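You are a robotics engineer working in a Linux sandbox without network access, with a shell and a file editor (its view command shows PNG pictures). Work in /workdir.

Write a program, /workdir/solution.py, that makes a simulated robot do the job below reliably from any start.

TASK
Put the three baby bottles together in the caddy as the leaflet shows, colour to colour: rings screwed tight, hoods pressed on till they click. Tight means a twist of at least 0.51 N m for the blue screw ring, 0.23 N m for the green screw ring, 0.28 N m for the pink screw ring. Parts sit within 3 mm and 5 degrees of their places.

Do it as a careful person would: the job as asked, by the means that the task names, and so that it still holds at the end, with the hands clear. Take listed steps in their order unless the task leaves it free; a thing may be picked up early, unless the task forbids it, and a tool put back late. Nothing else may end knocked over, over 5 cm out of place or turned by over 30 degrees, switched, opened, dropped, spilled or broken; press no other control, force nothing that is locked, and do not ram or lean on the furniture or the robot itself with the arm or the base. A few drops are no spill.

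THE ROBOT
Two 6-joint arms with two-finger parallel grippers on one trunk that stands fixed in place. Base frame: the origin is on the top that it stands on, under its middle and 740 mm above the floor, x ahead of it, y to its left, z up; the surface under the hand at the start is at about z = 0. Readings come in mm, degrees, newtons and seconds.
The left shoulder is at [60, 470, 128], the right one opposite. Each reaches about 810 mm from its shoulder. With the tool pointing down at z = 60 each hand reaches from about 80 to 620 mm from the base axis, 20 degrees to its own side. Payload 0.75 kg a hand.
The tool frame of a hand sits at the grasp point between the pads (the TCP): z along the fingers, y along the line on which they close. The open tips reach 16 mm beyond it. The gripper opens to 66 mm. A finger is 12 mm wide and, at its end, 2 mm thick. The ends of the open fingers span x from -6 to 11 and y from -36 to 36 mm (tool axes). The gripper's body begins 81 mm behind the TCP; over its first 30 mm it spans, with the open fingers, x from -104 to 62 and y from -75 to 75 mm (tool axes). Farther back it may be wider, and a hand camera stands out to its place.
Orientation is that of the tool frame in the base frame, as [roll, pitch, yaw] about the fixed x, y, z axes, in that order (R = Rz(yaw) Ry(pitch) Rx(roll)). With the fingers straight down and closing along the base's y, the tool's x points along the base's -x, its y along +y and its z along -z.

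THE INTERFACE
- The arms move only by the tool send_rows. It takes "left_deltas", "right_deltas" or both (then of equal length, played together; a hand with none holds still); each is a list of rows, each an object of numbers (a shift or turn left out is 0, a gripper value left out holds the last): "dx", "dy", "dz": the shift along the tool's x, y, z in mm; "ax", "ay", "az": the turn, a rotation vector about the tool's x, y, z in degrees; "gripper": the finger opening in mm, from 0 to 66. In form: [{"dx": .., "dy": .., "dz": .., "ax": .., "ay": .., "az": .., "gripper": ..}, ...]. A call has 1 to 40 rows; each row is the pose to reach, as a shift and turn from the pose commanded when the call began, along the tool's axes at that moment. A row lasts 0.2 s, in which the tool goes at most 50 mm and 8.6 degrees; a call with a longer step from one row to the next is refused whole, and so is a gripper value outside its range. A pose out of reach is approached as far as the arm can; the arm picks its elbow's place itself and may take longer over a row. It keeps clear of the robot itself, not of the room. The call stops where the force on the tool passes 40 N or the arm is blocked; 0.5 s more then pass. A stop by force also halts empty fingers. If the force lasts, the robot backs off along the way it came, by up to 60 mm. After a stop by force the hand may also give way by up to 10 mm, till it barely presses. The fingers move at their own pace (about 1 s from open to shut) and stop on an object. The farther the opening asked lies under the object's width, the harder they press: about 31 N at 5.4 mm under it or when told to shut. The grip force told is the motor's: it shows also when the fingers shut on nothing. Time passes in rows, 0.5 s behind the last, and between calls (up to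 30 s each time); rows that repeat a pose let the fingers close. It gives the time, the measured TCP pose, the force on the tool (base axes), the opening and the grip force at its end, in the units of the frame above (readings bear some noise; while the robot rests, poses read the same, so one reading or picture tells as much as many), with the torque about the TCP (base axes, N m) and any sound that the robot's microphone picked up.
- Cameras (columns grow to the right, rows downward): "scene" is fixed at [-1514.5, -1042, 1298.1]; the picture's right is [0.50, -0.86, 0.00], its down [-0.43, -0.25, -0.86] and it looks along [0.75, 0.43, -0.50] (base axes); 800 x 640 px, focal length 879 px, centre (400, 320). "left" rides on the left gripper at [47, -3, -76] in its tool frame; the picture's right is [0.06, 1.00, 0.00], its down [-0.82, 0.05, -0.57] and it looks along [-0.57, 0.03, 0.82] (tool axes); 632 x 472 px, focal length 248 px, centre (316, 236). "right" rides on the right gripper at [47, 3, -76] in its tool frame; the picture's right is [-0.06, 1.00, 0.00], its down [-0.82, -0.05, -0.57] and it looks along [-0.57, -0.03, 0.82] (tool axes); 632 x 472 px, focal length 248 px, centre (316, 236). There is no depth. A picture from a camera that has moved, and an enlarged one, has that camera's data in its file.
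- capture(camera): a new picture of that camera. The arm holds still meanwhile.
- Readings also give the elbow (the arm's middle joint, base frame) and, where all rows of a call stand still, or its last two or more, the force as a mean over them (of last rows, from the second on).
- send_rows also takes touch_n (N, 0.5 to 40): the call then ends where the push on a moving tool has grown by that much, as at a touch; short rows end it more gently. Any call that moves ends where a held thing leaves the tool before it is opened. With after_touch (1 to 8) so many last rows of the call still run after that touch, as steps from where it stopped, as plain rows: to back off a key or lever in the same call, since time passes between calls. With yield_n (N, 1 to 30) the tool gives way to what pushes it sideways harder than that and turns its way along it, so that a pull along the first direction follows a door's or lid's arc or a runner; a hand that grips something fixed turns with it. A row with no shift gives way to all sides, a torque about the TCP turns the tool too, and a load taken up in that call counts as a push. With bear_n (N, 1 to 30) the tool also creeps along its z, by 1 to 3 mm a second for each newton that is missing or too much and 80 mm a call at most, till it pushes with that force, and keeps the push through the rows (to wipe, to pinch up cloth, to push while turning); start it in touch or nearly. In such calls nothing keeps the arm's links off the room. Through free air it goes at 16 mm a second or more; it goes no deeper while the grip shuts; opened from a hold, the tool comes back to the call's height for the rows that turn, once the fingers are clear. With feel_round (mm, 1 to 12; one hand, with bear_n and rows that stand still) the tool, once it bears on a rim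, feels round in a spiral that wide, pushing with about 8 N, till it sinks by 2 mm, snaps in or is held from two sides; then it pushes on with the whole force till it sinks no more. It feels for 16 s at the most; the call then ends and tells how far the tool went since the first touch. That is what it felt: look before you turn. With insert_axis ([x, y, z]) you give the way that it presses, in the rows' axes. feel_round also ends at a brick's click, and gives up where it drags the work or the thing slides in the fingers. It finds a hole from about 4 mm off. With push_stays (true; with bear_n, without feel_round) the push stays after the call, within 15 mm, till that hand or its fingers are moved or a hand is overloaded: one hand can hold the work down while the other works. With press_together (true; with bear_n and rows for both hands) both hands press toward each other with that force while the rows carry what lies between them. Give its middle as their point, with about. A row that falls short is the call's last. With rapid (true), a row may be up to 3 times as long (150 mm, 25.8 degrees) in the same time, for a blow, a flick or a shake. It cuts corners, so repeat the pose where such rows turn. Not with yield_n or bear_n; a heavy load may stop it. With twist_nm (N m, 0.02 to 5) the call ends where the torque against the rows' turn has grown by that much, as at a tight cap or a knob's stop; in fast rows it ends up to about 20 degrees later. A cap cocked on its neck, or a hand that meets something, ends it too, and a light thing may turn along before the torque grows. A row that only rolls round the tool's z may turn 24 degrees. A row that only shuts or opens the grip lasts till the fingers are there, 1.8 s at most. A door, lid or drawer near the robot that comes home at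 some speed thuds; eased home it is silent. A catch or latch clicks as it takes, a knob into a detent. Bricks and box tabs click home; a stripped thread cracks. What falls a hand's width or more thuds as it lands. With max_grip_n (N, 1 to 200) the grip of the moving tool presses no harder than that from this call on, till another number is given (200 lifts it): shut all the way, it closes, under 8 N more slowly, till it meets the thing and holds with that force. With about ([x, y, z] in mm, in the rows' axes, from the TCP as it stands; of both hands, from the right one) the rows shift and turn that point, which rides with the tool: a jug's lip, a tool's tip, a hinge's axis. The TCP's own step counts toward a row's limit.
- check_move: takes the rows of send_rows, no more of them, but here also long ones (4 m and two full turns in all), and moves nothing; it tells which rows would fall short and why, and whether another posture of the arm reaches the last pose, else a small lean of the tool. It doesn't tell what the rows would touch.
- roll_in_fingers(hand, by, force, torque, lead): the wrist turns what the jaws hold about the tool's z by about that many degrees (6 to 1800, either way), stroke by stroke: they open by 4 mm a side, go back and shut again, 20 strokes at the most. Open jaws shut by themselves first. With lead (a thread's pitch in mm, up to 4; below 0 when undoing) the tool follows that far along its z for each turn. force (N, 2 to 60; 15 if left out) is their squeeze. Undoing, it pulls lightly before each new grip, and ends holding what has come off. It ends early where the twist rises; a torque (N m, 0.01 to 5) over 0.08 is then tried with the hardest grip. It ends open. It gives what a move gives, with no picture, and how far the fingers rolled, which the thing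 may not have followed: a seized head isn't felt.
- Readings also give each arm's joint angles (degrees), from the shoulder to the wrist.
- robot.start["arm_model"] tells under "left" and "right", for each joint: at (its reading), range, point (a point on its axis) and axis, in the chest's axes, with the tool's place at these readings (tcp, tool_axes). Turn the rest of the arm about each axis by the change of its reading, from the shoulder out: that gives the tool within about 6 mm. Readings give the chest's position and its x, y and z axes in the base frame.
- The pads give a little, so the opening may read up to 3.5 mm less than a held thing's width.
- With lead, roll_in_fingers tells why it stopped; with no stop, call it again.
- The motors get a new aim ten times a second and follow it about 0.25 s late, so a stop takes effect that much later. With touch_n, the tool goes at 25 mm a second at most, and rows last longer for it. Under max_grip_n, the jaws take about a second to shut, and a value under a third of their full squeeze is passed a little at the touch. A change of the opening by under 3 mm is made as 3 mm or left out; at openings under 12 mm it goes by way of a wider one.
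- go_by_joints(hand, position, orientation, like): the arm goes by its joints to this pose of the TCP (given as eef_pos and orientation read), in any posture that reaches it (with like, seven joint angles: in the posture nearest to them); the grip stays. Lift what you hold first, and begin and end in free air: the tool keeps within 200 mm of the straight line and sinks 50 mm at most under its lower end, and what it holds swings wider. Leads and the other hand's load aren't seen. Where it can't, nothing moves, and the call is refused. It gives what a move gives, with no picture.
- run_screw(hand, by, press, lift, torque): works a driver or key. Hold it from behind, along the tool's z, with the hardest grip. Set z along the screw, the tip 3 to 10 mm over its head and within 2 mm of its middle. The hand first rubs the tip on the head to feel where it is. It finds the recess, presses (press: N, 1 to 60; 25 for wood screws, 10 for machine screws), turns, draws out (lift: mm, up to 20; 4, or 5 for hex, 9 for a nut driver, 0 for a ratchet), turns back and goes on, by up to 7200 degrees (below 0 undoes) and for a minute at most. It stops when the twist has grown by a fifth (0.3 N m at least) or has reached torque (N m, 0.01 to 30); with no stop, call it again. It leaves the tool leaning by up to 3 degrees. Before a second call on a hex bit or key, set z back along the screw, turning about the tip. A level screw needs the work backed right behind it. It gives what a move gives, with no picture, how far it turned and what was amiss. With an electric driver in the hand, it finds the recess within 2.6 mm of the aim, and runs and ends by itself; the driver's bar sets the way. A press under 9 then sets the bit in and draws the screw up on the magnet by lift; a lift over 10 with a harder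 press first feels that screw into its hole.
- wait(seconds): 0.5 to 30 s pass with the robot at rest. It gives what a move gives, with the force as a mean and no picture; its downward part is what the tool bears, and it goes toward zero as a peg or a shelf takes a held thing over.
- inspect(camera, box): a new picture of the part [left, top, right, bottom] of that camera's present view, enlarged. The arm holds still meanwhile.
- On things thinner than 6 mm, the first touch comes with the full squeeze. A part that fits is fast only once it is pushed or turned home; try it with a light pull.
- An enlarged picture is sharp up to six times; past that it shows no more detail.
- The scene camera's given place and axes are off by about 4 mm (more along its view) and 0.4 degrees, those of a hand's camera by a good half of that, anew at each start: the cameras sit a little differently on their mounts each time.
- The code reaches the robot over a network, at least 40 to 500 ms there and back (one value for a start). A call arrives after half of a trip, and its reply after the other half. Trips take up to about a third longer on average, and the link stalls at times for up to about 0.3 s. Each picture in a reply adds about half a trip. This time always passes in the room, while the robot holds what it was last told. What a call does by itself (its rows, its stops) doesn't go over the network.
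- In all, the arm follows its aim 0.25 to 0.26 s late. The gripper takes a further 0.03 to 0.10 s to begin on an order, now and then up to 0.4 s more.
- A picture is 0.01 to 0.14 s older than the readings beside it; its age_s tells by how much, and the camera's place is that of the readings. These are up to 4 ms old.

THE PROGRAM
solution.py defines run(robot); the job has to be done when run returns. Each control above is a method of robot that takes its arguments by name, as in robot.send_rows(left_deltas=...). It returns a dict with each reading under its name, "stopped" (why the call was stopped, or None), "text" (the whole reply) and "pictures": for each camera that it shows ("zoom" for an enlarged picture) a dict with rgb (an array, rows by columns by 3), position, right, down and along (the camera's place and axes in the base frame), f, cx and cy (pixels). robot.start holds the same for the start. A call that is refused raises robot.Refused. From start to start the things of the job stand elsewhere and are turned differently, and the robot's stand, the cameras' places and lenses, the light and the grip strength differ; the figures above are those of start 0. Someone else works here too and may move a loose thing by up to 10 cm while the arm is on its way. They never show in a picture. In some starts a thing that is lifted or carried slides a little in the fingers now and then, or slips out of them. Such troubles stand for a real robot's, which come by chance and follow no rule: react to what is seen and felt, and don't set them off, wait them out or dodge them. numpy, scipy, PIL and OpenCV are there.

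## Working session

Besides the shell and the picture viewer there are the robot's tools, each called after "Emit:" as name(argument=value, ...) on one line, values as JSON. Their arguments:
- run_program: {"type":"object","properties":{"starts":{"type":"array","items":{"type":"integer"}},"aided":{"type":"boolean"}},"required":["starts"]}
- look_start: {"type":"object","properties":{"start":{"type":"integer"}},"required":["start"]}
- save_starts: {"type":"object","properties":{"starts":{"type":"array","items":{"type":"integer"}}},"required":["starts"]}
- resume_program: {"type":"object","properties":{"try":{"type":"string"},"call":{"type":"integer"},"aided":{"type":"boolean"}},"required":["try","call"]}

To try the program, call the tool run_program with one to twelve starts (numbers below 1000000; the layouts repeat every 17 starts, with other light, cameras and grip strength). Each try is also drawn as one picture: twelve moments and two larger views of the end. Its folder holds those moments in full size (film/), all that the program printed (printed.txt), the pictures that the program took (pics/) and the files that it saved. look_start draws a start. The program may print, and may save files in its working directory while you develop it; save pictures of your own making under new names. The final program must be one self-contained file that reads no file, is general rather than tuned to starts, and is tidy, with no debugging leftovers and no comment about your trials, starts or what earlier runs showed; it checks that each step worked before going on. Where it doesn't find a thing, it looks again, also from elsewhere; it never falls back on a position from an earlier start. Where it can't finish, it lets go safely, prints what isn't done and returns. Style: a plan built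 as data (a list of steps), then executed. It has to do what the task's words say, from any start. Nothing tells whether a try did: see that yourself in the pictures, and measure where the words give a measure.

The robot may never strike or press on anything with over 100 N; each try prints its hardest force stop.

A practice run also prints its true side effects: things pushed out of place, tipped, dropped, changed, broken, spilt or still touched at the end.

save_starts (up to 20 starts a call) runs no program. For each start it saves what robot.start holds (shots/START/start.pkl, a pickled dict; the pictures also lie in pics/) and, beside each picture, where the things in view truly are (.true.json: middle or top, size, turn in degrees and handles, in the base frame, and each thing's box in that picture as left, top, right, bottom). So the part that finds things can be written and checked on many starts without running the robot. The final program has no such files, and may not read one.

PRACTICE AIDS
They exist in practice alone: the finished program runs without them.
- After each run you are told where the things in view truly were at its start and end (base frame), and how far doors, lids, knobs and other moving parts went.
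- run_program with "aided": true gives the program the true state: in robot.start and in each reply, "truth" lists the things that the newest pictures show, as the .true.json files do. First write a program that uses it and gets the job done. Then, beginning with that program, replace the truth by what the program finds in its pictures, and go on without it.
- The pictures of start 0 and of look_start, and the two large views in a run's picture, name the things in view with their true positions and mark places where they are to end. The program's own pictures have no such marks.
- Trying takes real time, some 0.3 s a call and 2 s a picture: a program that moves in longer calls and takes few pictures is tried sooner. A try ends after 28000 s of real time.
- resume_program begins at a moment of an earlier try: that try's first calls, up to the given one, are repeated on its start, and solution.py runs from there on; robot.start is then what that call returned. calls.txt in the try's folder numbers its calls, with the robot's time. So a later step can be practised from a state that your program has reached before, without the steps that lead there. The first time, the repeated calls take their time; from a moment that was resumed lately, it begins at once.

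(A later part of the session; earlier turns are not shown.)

View /workdir/pics/v.png

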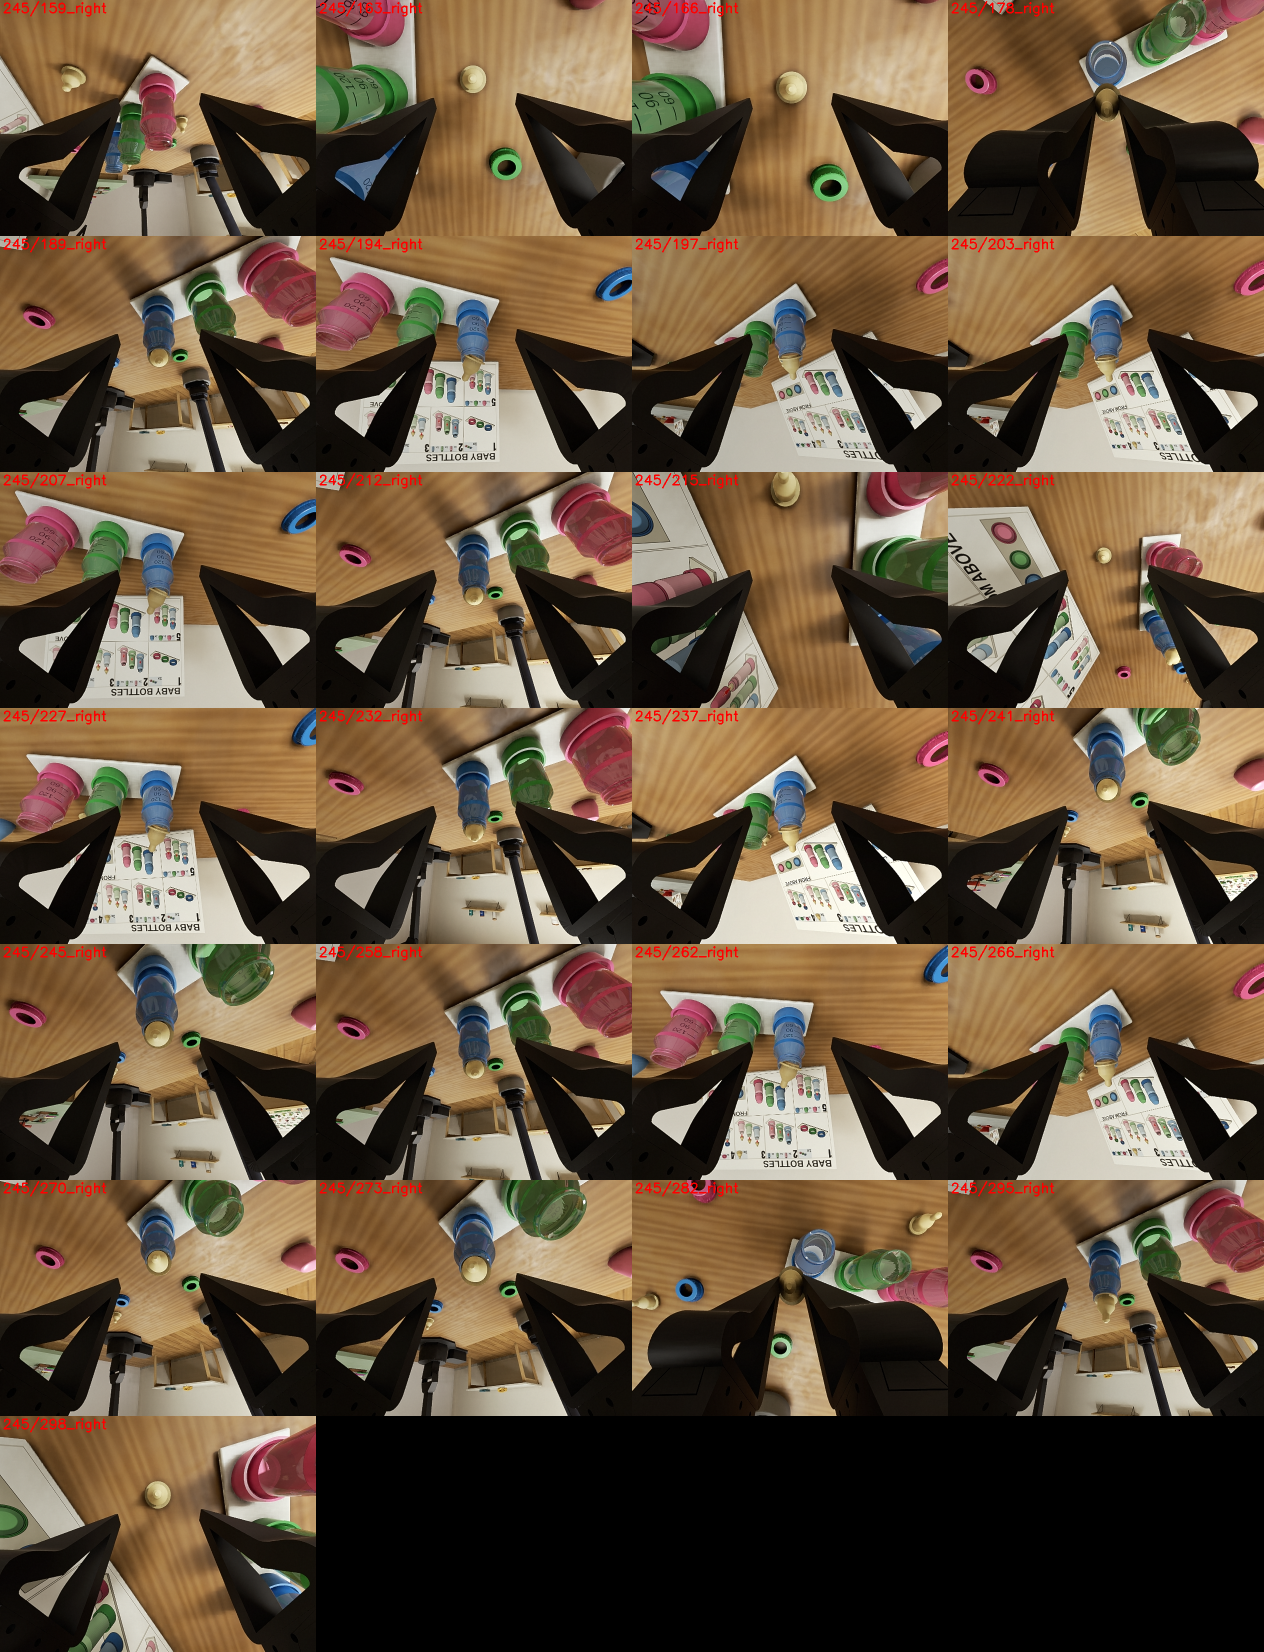

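Emit:
run_program(starts=[261,263,268,255,264,265])

```text
start 261: the program ran to its end; ended at 984 s after 651 calls; force stops 0; side effects: none; picture: runs/068_start261/film.png
truly, at the start (base frame, mm): bottle caddy middle [195.0, 26.0, 17.0], turned -13.0 degrees; blue baby bottle middle [288.0, -187.0, 53.0], turned 160.0 degrees; bottle teat middle [97.0, 305.0, 20.0], turned -95.0 degrees; green baby bottle middle [322.0, -86.0, 53.0], turned -101.0 degrees; bottle teat middle [432.0, 434.0, 20.0], turned -22.0 degrees; pink baby bottle middle [230.0, -85.0, 53.0], turned 168.0 degrees; bottle teat middle [115.0, 141.0, 20.0], turned -78.0 degrees; blue screw ring middle [344.0, 363.0, 8.0], turned -40.0 degrees; blue bottle hood middle [197.0, 143.0, 26.0], turned 103.0 degrees; green screw ring middle [369.0, 124.0, 8.0], turned -7.0 degrees; green bottle hood middle [152.0, -266.0, 26.0], turned 47.0 degrees; pink screw ring middle [287.0, 169.0, 8.0], turned 9.0 degrees; pink bottle hood middle [108.0, -149.0, 26.0], turned 94.0 degrees; baby bottle leaflet middle [575.0, 49.0, 133.0], turned -101.0 degrees
truly, at the end (base frame, mm): bottle caddy middle [232.0, 32.0, 17.0], turned -30.0 degrees; blue baby bottle middle [158.0, 74.0, 63.0], turned 120.0 degrees; green baby bottle middle [232.0, 32.0, 63.0], turned 151.0 degrees; pink baby bottle middle [304.0, -11.0, 63.0], turned 52.0 degrees; blue screw ring middle [158.0, 74.0, 113.0], turned 72.0 degrees; blue bottle hood middle [158.0, 74.0, 135.0], turned 89.0 degrees; green screw ring middle [232.0, 32.0, 113.0], turned 14.0 degrees; green bottle hood middle [232.0, 32.0, 135.0], turned 26.0 degrees; pink screw ring middle [304.0, -11.0, 113.0], turned 24.0 degrees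; pink bottle hood middle [304.0, -11.0, 135.0], turned 69.0 degrees
all three bottles are put together

start 263: the program ran to its end; ended at 1182 s after 651 calls; force stops 0; side effects: none; picture: runs/068_start263/film.png
truly, at the start (base frame, mm): bottle caddy middle [191.0, -36.0, 17.0], turned 21.0 degrees; blue baby bottle middle [186.0, -220.0, 53.0], turned 80.0 degrees; bottle teat middle [399.0, 19.0, 20.0], turned -14.0 degrees; green baby bottle middle [377.0, -104.0, 53.0], turned 134.0 degrees; bottle teat middle [377.0, 528.0, 20.0], turned -21.0 degrees; pink baby bottle middle [157.0, -364.0, 53.0], turned 44.0 degrees; bottle teat middle [223.0, 390.0, 20.0], turned 0.0 degrees; blue screw ring middle [303.0, 288.0, 8.0], turned 6.0 degrees; blue bottle hood middle [210.0, 164.0, 26.0], turned -117.0 degrees; green screw ring middle [212.0, 296.0, 8.0], turned -103.0 degrees; green bottle hood middle [306.0, -291.0, 26.0], turned 94.0 degrees; pink screw ring middle [407.0, 214.0, 8.0], turned 68.0 degrees; pink bottle hood middle [506.0, -252.0, 26.0], turned 108.0 degrees; baby bottle leaflet middle [608.0, 52.0, 133.0], turned -84.0 degrees
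truly, at the end (base frame, mm): bottle caddy middle [219.0, -50.0, 17.0], turned 36.0 degrees; blue baby bottle middle [150.0, -99.0, 63.0], turned -57.0 degrees; bottle teat middle [149.0, -99.0, 132.0], turned -116.0 degrees; green baby bottle middle [218.0, -51.0, 63.0], turned 58.0 degrees; bottle teat middle [287.0, -1.0, 132.0], turned 28.0 degrees; pink baby bottle middle [287.0, -1.0, 63.0], turned -155.0 degrees; bottle teat middle [219.0, -51.0, 132.0], turned -71.0 degrees; blue bottle hood middle [150.0, -99.0, 135.0], turned -107.0 degrees; green screw ring middle [218.0, -51.0, 113.0], turned 44.0 degrees; green bottle hood middle [218.0, -51.0, 135.0], turned 95.0 degrees; pink screw ring middle [287.0, -1.0, 113.0], turned 77.0 degrees; pink bottle hood middle [287.0, -1.0, 135.0], turned 50.0 degrees
all three bottles are put together

start 268: the program ran to its end; ended at 996 s after 609 calls; force stops 0; side effects: none; picture: runs/068_start268/film.png
truly, at the start (base frame, mm): bottle caddy middle [204.0, 47.0, 17.0], turned -21.0 degrees; blue baby bottle middle [283.0, -308.0, 53.0], turned -162.0 degrees; bottle teat middle [162.0, 235.0, 20.0], turned 166.0 degrees; green baby bottle middle [263.0, -187.0, 53.0], turned -17.0 degrees; bottle teat middle [239.0, 344.0, 20.0], turned -116.0 degrees; pink baby bottle middle [511.0, -331.0, 53.0], turned 70.0 degrees; bottle teat middle [353.0, 456.0, 20.0], turned 84.0 degrees; blue screw ring middle [414.0, 131.0, 8.0], turned 5.0 degrees; blue bottle hood middle [357.0, -121.0, 26.0], turned 53.0 degrees; green screw ring middle [236.0, 198.0, 8.0], turned 34.0 degrees; green bottle hood middle [122.0, -274.0, 26.0], turned 126.0 degrees; pink screw ring middle [427.0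, 211.0, 8.0], turned 81.0 degrees; pink bottle hood middle [430.0, 41.0, 26.0], turned -51.0 degrees; baby bottle leaflet middle [605.0, 73.0, 133.0], turned -90.0 degrees
truly, at the end (base frame, mm): bottle caddy middle [237.0, 46.0, 17.0], turned -38.0 degrees; blue baby bottle middle [171.0, 98.0, 63.0], turned 103.0 degrees; green baby bottle middle [237.0, 46.0, 63.0], turned -128.0 degrees; pink baby bottle middle [303.0, -7.0, 63.0], turned 8.0 degrees; blue screw ring middle [171.0, 98.0, 113.0], turned 92.0 degrees; blue bottle hood middle [171.0, 98.0, 135.0], turned 74.0 degrees; green screw ring middle [237.0, 46.0, 113.0], turned 65.0 degrees; green bottle hood middle [237.0, 46.0, 135.0], turned 52.0 degrees; pink screw ring middle [303.0, -7.0, 113.0], turned 63.0 degrees; pink bottle hood middle [303.0, -7.0, 135.0], turned 10.0 degrees
all three bottles are put together

start 255: the program ran to its end; ended at 1009 s after 634 calls; force stops 0; side effects: none; picture: runs/068_start255/film.png
truly, at the start (base frame, mm): bottle caddy middle [179.0, 64.0, 17.0], turned -94.0 degrees; blue baby bottle middle [404.0, -413.0, 53.0], turned -61.0 degrees; bottle teat middle [111.0, 308.0, 20.0], turned -172.0 degrees; green baby bottle middle [567.0, -233.0, 53.0], turned -55.0 degrees; bottle teat middle [437.0, 55.0, 20.0], turned -22.0 degrees; pink baby bottle middle [398.0, -95.0, 53.0], turned 84.0 degrees; bottle teat middle [416.0, 457.0, 20.0], turned 168.0 degrees; blue screw ring middle [321.0, 123.0, 8.0], turned -83.0 degrees; blue bottle hood middle [328.0, -192.0, 26.0], turned 133.0 degrees; green screw ring middle [330.0, 293.0, 8.0], turned 136.0 degrees; green bottle hood middle [241.0, -318.0, 26.0], turned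 53.0 degrees; pink screw ring middle [215.0, 333.0, 8.0], turned -87.0 degrees; pink bottle hood middle [88.0, -339.0, 26.0], turned -56.0 degrees; baby bottle leaflet middle [641.0, 96.0, 133.0], turned -94.0 degrees
truly, at the end (base frame, mm): bottle caddy middle [176.0, 75.0, 17.0], turned -95.0 degrees; blue baby bottle middle [183.0, 158.0, 63.0], turned -125.0 degrees; green baby bottle middle [177.0, 75.0, 63.0], turned -145.0 degrees; pink baby bottle middle [169.0, -9.0, 63.0], turned -65.0 degrees; blue screw ring middle [183.0, 158.0, 113.0], turned -64.0 degrees; blue bottle hood middle [183.0, 158.0, 135.0], turned 103.0 degrees; green bottle hood middle [177.0, 75.0, 135.0], turned 34.0 degrees; pink screw ring middle [169.0, -9.0, 113.0], turned 78.0 degrees; pink bottle hood middle [169.0, -9.0, 135.0], turned -141.0 degrees
all three bottles are put together

start 264: the program ran to its end; ended at 901 s after 573 calls; force stops 0; side effects: none; picture: runs/068_start264/film.png
truly, at the start (base frame, mm): bottle caddy middle [327.0, -43.0, 17.0], turned -93.0 degrees; blue baby bottle middle [427.0, -244.0, 53.0], turned 98.0 degrees; bottle teat middle [340.0, 215.0, 20.0], turned -154.0 degrees; green baby bottle middle [130.0, -202.0, 53.0], turned -36.0 degrees; bottle teat middle [216.0, 15.0, 20.0], turned 57.0 degrees; pink baby bottle middle [245.0, -244.0, 53.0], turned 32.0 degrees; bottle teat middle [407.0, 417.0, 20.0], turned -174.0 degrees; blue screw ring middle [361.0, 301.0, 8.0], turned 77.0 degrees; blue bottle hood middle [175.0, -81.0, 26.0], turned -27.0 degrees; green screw ring middle [104.0, 271.0, 8.0], turned 130.0 degrees; green bottle hood middle [213.0, -458.0, 26.0], turned -8.0 degrees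; pink screw ring middle [295.0, 142.0, 8.0], turned 19.0 degrees; pink bottle hood middle [515.0, -369.0, 26.0], turned -154.0 degrees; baby bottle leaflet middle [580.0, -39.0, 133.0], turned -89.0 degrees
truly, at the end (base frame, mm): bottle caddy middle [325.0, -43.0, 17.0], turned -93.0 degrees; blue baby bottle middle [329.0, 41.0, 63.0], turned -4.0 degrees; bottle teat middle [325.0, -43.0, 132.0], turned 125.0 degrees; green baby bottle middle [325.0, -43.0, 63.0], turned -179.0 degrees; pink baby bottle middle [321.0, -128.0, 63.0], turned -129.0 degrees; blue screw ring middle [329.0, 41.0, 113.0], turned 75.0 degrees; blue bottle hood middle [329.0, 41.0, 135.0], turned -8.0 degrees; green screw ring middle [325.0, -43.0, 113.0], turned -70.0 degrees; green bottle hood middle [325.0, -43.0, 135.0], turned -90.0 degrees; pink screw ring middle [321.0, -128.0, 113.0], turned 132.0 degrees; pink bottle hood middle [321.0, -128.0, 135.0], turned -76.0 degrees
put teat green: the teat has moved
all three bottles are put together

start 265: the program ran to its end; ended at 848 s after 457 calls; force stops 22, the hardest at 61 N; side effects: none; picture: runs/068_start265/film.png
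truly, at the start (base frame, mm): bottle caddy middle [272.0, -91.0, 17.0], turned -176.0 degrees; blue baby bottle middle [280.0, -212.0, 53.0], turned 121.0 degrees; bottle teat middle [304.0, 37.0, 20.0], turned 132.0 degrees; green baby bottle middle [271.0, -361.0, 53.0], turned -163.0 degrees; bottle teat middle [217.0, 257.0, 20.0], turned 27.0 degrees; pink baby bottle middle [352.0, -364.0, 53.0], turned -140.0 degrees; bottle teat middle [345.0, 280.0, 20.0], turned -157.0 degrees; blue screw ring middle [318.0, 353.0, 8.0], turned 119.0 degrees; blue bottle hood middle [377.0, 39.0, 26.0], turned 84.0 degrees; green screw ring middle [114.0, 234.0, 8.0], turned 27.0 degrees; green bottle hood middle [499.0, -263.0, 26.0], turned -145.0 degrees; pink screw ring middle [141.0, 348.0, 8.0], turned 174.0 degrees; pink bottle hood middle [59.0, -131.0, 26.0], turned -107.0 degrees; baby bottle leaflet middle [577.0, 89.0, 133.0], turned -99.0 degrees
truly, at the end (base frame, mm): bottle caddy middle [272.0, -90.0, 17.0], turned -175.0 degrees; blue baby bottle middle [304.0, 72.0, 25.0], turned 94.0 degrees; bottle teat middle [188.0, -96.0, 133.0], turned 5.0 degrees; green baby bottle middle [272.0, -91.0, 63.0], turned -124.0 degrees; bottle teat middle [272.0, -92.0, 133.0], turned -164.0 degrees; pink baby bottle middle [188.0, -97.0, 63.0], turned 160.0 degrees; bottle teat middle [234.0, 68.0, 23.0], turned 99.0 degrees; blue screw ring middle [248.0, 68.0, 25.0], turned -86.0 degrees; blue bottle hood middle [383.0, 40.0, 26.0], turned 82.0 degrees; green screw ring middle [114.0, 234.0, 8.0], turned 27.0 degrees; green bottle hood middle [499.0, -263.0, 26.0], turned -145.0 degrees; pink screw ring middle [141.0, 348.0, 8.0], turned 174.0 degrees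; pink bottle hood middle [59.0, -131.0, 26.0], turned -107.0 degrees
put teat blue: the teat is not in the fingers
put teat pink: no hand can take the teat to its place
put teat pink: no hand can take the teat to its place
put ring blue: the blue cup is not where it was
put ring blue: min() iterable argument is empty
put ring blue: min() iterable argument is empty
put ring blue: min() iterable argument is empty
put ring blue: min() iterable argument is empty
put ring blue: min() iterable argument is empty
put ring blue: min() iterable argument is empty
put ring blue: min() iterable argument is empty
not done: put ring blue, tighten ring blue, put ring green, tighten ring green, put ring pink, tighten ring pink, put hood blue, press hood blue, put hood green, press hood green, put hood pink, press hood pink
```

```bash
cd /workdir && ls runs/068_start265/pics | grep png | sed -n '28,200p' | tr '\n' ' '; sed -n '315,460p' runs/068_start265/calls.txt | awk '{printf "%s:%s:%s ", $1,$2,substr($4,1,5)}' | cut -c1-2500
```

```text
138_right.png 141_right.png 153_right.png 166_right.png 169_right.png 172_right.png 184_right.png 189_left.png 193_left.png 202_left.png 213_left.png 216_left.png 219_left.png 230_left.png 246_left.png 253_left.png 257_left.png 260_left.png 263_left.png 268_left.png 272_left.png 275_left.png 278_left.png 282_left.png 286_left.png 289_left.png 300_left.png 312_left.png 315_left.png 318_left.png 327_left.png 345_left.png 363_left.png 382_left.png 385_left.png 391_right.png 394_right.png 401_left.png 503_left.png 315:585.5:check 316:587.8:send_ 317:588.3:captu 318:598.1:send_ 319:600.1:send_ 320:600.7:check 321:603.5:send_ 322:604.7:send_ 323:606.6:send_ 324:607.9:go_by 325:608.3:check 326:610.2:send_ 327:611.4:send_ 328:613.0:send_ 329:614.4:go_by 330:614.9:check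 331:616.7:send_ 332:617.9:go_by 333:618.3:check 334:623.2:send_ 335:623.6:captu 336:636.3:check 337:639.4:send_ 338:639.9:captu 339:650.4:check 340:655.1:send_ 341:655.6:check 342:659.2:send_ 343:659.7:captu 344:670.7:check 345:673.6:send_ 346:674.0:captu 347:683.1:check 348:688.2:send_ 349:689.3:send_ 350:689.7:check 351:693.5:send_ 352:693.9:captu 353:703.2:send_ 354:703.6:check 355:706.3:send_ 356:707.4:send_ 357:709.1:send_ 358:710.2:go_by 359:710.6:check 360:712.4:send_ 361:713.5:send_ 362:715.2:send_ 363:716.4:go_by 364:717.0:check 365:718.8:send_ 366:719.9:send_ 367:721.7:send_ 368:722.8:go_by 369:723.3:check 370:725.2:send_ 371:726.3:send_ 372:728.2:send_ 373:729.4:go_by 374:729.9:check 375:731.7:send_ 376:732.9:send_ 377:734.8:send_ 378:736.1:go_by 379:736.5:check 380:738.3:send_ 381:739.4:send_ 382:741.3:send_ 383:742.5:go_by 384:742.9:check 385:746.2:send_ 386:747.3:send_ 387:749.2:send_ 388:750.4:go_by 389:750.9:check 390:752.8:send_ 391:754.0:send_ 392:755.9:send_ 393:757.1:go_by 394:757.5:check 395:759.3:send_ 396:760.4:send_ 397:762.2:send_ 398:763.5:go_by 399:763.9:check 400:765.7:send_ 401:766.8:send_ 402:768.8:send_ 403:770.1:go_by 404:770.5:check 405:772.3:send_ 406:773.5:send_ 407:775.4:send_ 408:776.7:go_by 409:777.2:check 410:779.9:send_ 411:781.1:send_ 412:783.0:send_ 413:784.2:go_by 414:784.6:check 415:786.4:send_ 416:787.6:send_ 417:789.5:send_ 418:790.7:go_by 419:791.1:check 420:793.1:send_ 421:794.2:send_ 422:796.1:send_ 423:797.4:go_by 424:797.9:check 425:801.1:send_ 426:802.2:send_ 427:804.1:send_ 428:805.3:go_by 429:805.9:check 430:808.1:send_ 431:809.3:send_ 432:811.2:send_ 433:812.5:go_by 434:812.9:check 435:814.8:send_ 436:816.0:send_ 437:818.0:send_ 438:819.3:go_by 439:819.8:check 440:822.7:send_ 441:823.9:send_ 442:825.7:send_ 443:827.0:go_by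 444:827.4:check 445:829.3:send_ 446:830.4:send_ 447:832.2:send_ 448:833.4:go_by 449:833.9:check 450:836.0:send_ 451:836.4:captu 452:838.6:send_ 453:840.3:send_ 454:841.7:send_ 455:843.6:send_ 456:844.1:check 457:848.3:send_ 
```

View /workdir/runs/068_start265/film.png

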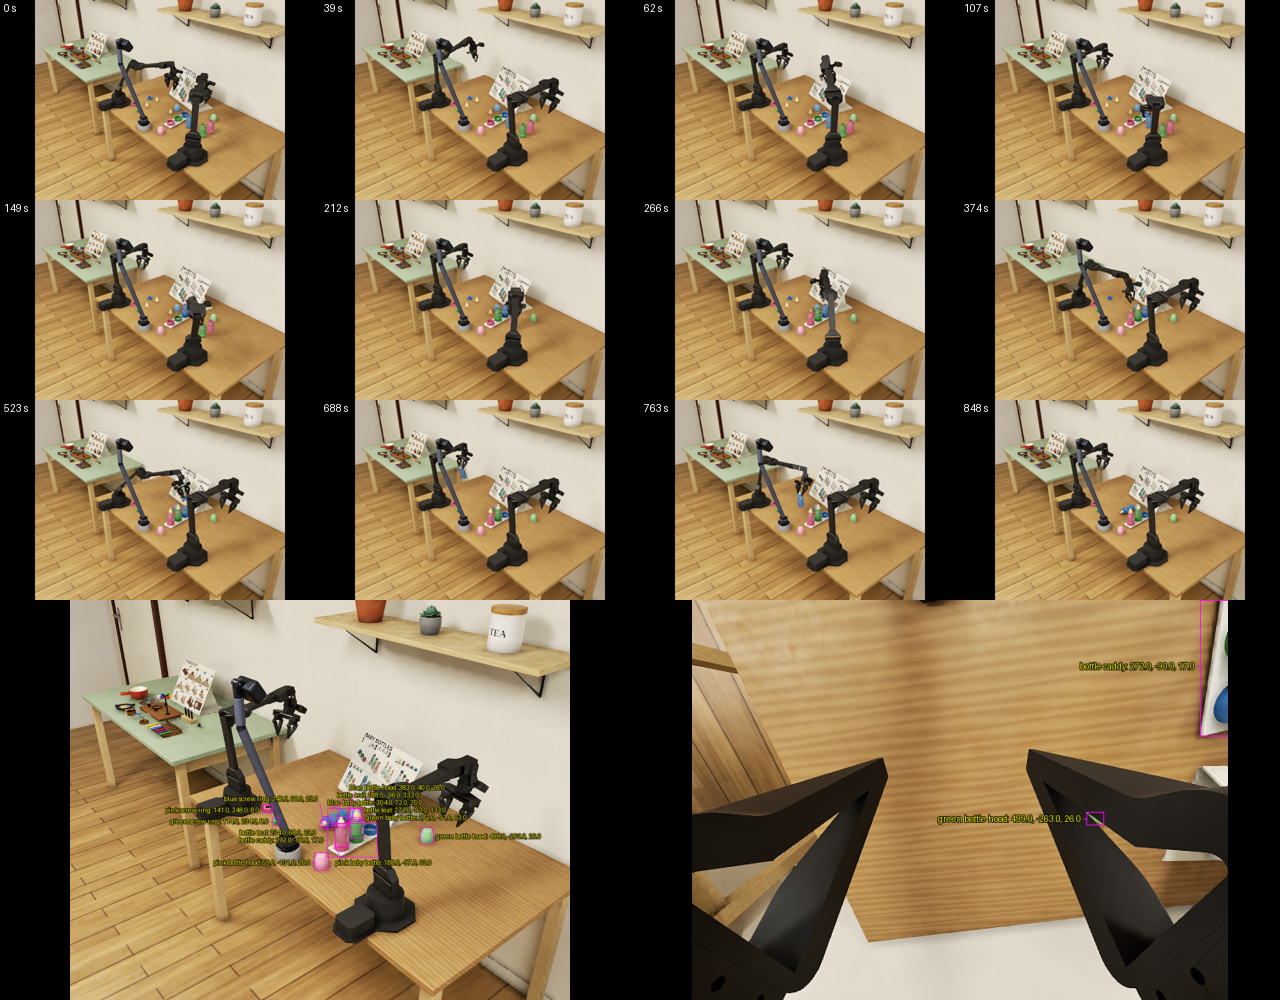

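```bash
cd /workdir; cmp solution.py keep/v067.py && echo same; wc -l solution.py src/*.py; ls; ls tries 2>/dev/null | tail -15
```

```text
same
  1796 solution.py
   197 src/a_geometry.py
   240 src/b_arm.py
   127 src/c_room.py
   258 src/d_vision.py
   168 src/e_survey.py
   770 src/f_job.py
    36 src/g_plan.py
  3592 total
build.py
dev
keep
mont.py
pics
res.py
runs
shots
solution.py
src
start0
truth.py
```

```bash
cd /workdir; cat dev/m.py; grep -n "def \|^class " src/f_job.py
```

```text
import sys,cv2,numpy as np,glob
# m.py cols run:first:last ... : montage of the program's pictures
cols=int(sys.argv[1]); fs=[]
for x in sys.argv[2:]:
    run,a,b=x.split(':'); run=glob.glob('/workdir/runs/'+run.replace('_','_start'))[0]
    fs+=[f for f in sorted(glob.glob(f'{run}/pics/*.png')) if int(a)<=int(f.split('/')[-1][:-4].split('_')[0])<=int(b)]
ims=[cv2.putText(cv2.imread(f),f.split('start')[1].replace('pics/','')[:-4],(5,25),0,.9,(0,0,255),2) for f in fs]
w=1264//cols; ims=[cv2.resize(i,(w,w*472//632),interpolation=cv2.INTER_AREA) for i in ims]
while len(ims)%cols: ims.append(0*ims[0])
cv2.imwrite('/workdir/pics/v.png',np.vstack([np.hstack(ims[i:i+cols]) for i in range(0,len(ims),cols)]))
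39:def grasp(thing, yaw, lean):
46:def wall_grasp(cups, yaw, lean):
52:def in_tool(thing, p, R):
56:def backed(p, R, distance):
60:def poking(thing, yaw, lean, height):
66:def wrenched(pose, ring, way, tilt, twist):
74:def ring_grasp(ring, yaw, lean):
80:def sweep(first, last):
84:def jamming_tilt(ring):
88:def askew(seat):
98:def level_jaws(ease, R):
103:def place_poses(goal, under, in_hand, yaw, lean):
111:class Planner:
114:    def __init__(self, room):
118:    def whim(self, *shape):
122:    def pick_ease(self, arm, thing, lean):
126:    def place_ease(self, arm, thing, goal, under, lean, in_hand=None):
133:    def best_yaw(self, arm, ease, poses):
142:    def grasps(self, thing):
149:    def carry(self, thing, grasps, goal, under=()):
161:    def free_spots(self, thing, *near):
172:    def stands(self, thing, spots, tilts):
179:    def relay(self, thing, grasps, goal, under):
194:    def freedom(self, cups):
200:    def in_the_way(self, cups, berth):
209:    def berth(self, cups):
215:    def aside(self, thing, berth):
224:    def dragging(self, cups, berth):
226:        def worth(arm, yaw, lean):
236:    def peeking(self, arm, goal, under, p, R):
255:    def viewpoint(self, handiest, point, distance, leans, unlike=()):
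268:    def pressing(self, stack):
277:    def screwing(self, stack, ways):
303:class Job:
304:    def __init__(self, robot):
315:    def loose(self):
318:    def park(self, arm):
324:    def go(self, arm, posture):
331:    def capture(self, arm):
334:    def look_around(self):
348:    def look(self, arm):
362:    def notice_caddy(self, picture):
375:    def notice(picture, thing, others):
385:    def slanting_pictures(self, stack, kind):
402:    def examine(self, thing, stack):
413:    def search(self, thing):
438:    def find_lost(self):
443:    def locate(self, picture, things):
453:    def shift(things, found):
461:    def see_load(self, arm, picture):
463:        def fit(slid, swung, mm):
478:    def check_top(self, stack):
490:    def seat(self, thing, stack):
493:    def pick(self, arm, thing, lean):
512:    def check_hold(self, arm, thing):
518:    def poses_at(self, arm, goal, under, yaw=None):
525:    def place(self, arm, stack):
551:    def lay_down(self, arm, stand):
564:    def set_down(self, arm, p, R, radii):
580:    def rub(arm, p, R, radius):
584:    def let_go(self, arm, place):
590:    def put(self, kind, colour):
600:    def fetch(self, kind, stack):
620:    def recover(self):
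648:    def make_room(self):
682:    def take_ring(self, ring, how, yaw):
688:    def run_down(self, ring, how):
703:    def wrench(self, ring, how, harder):
725:    def tighten(self, kind, colour):
748:    def press(self, kind, colour):
```

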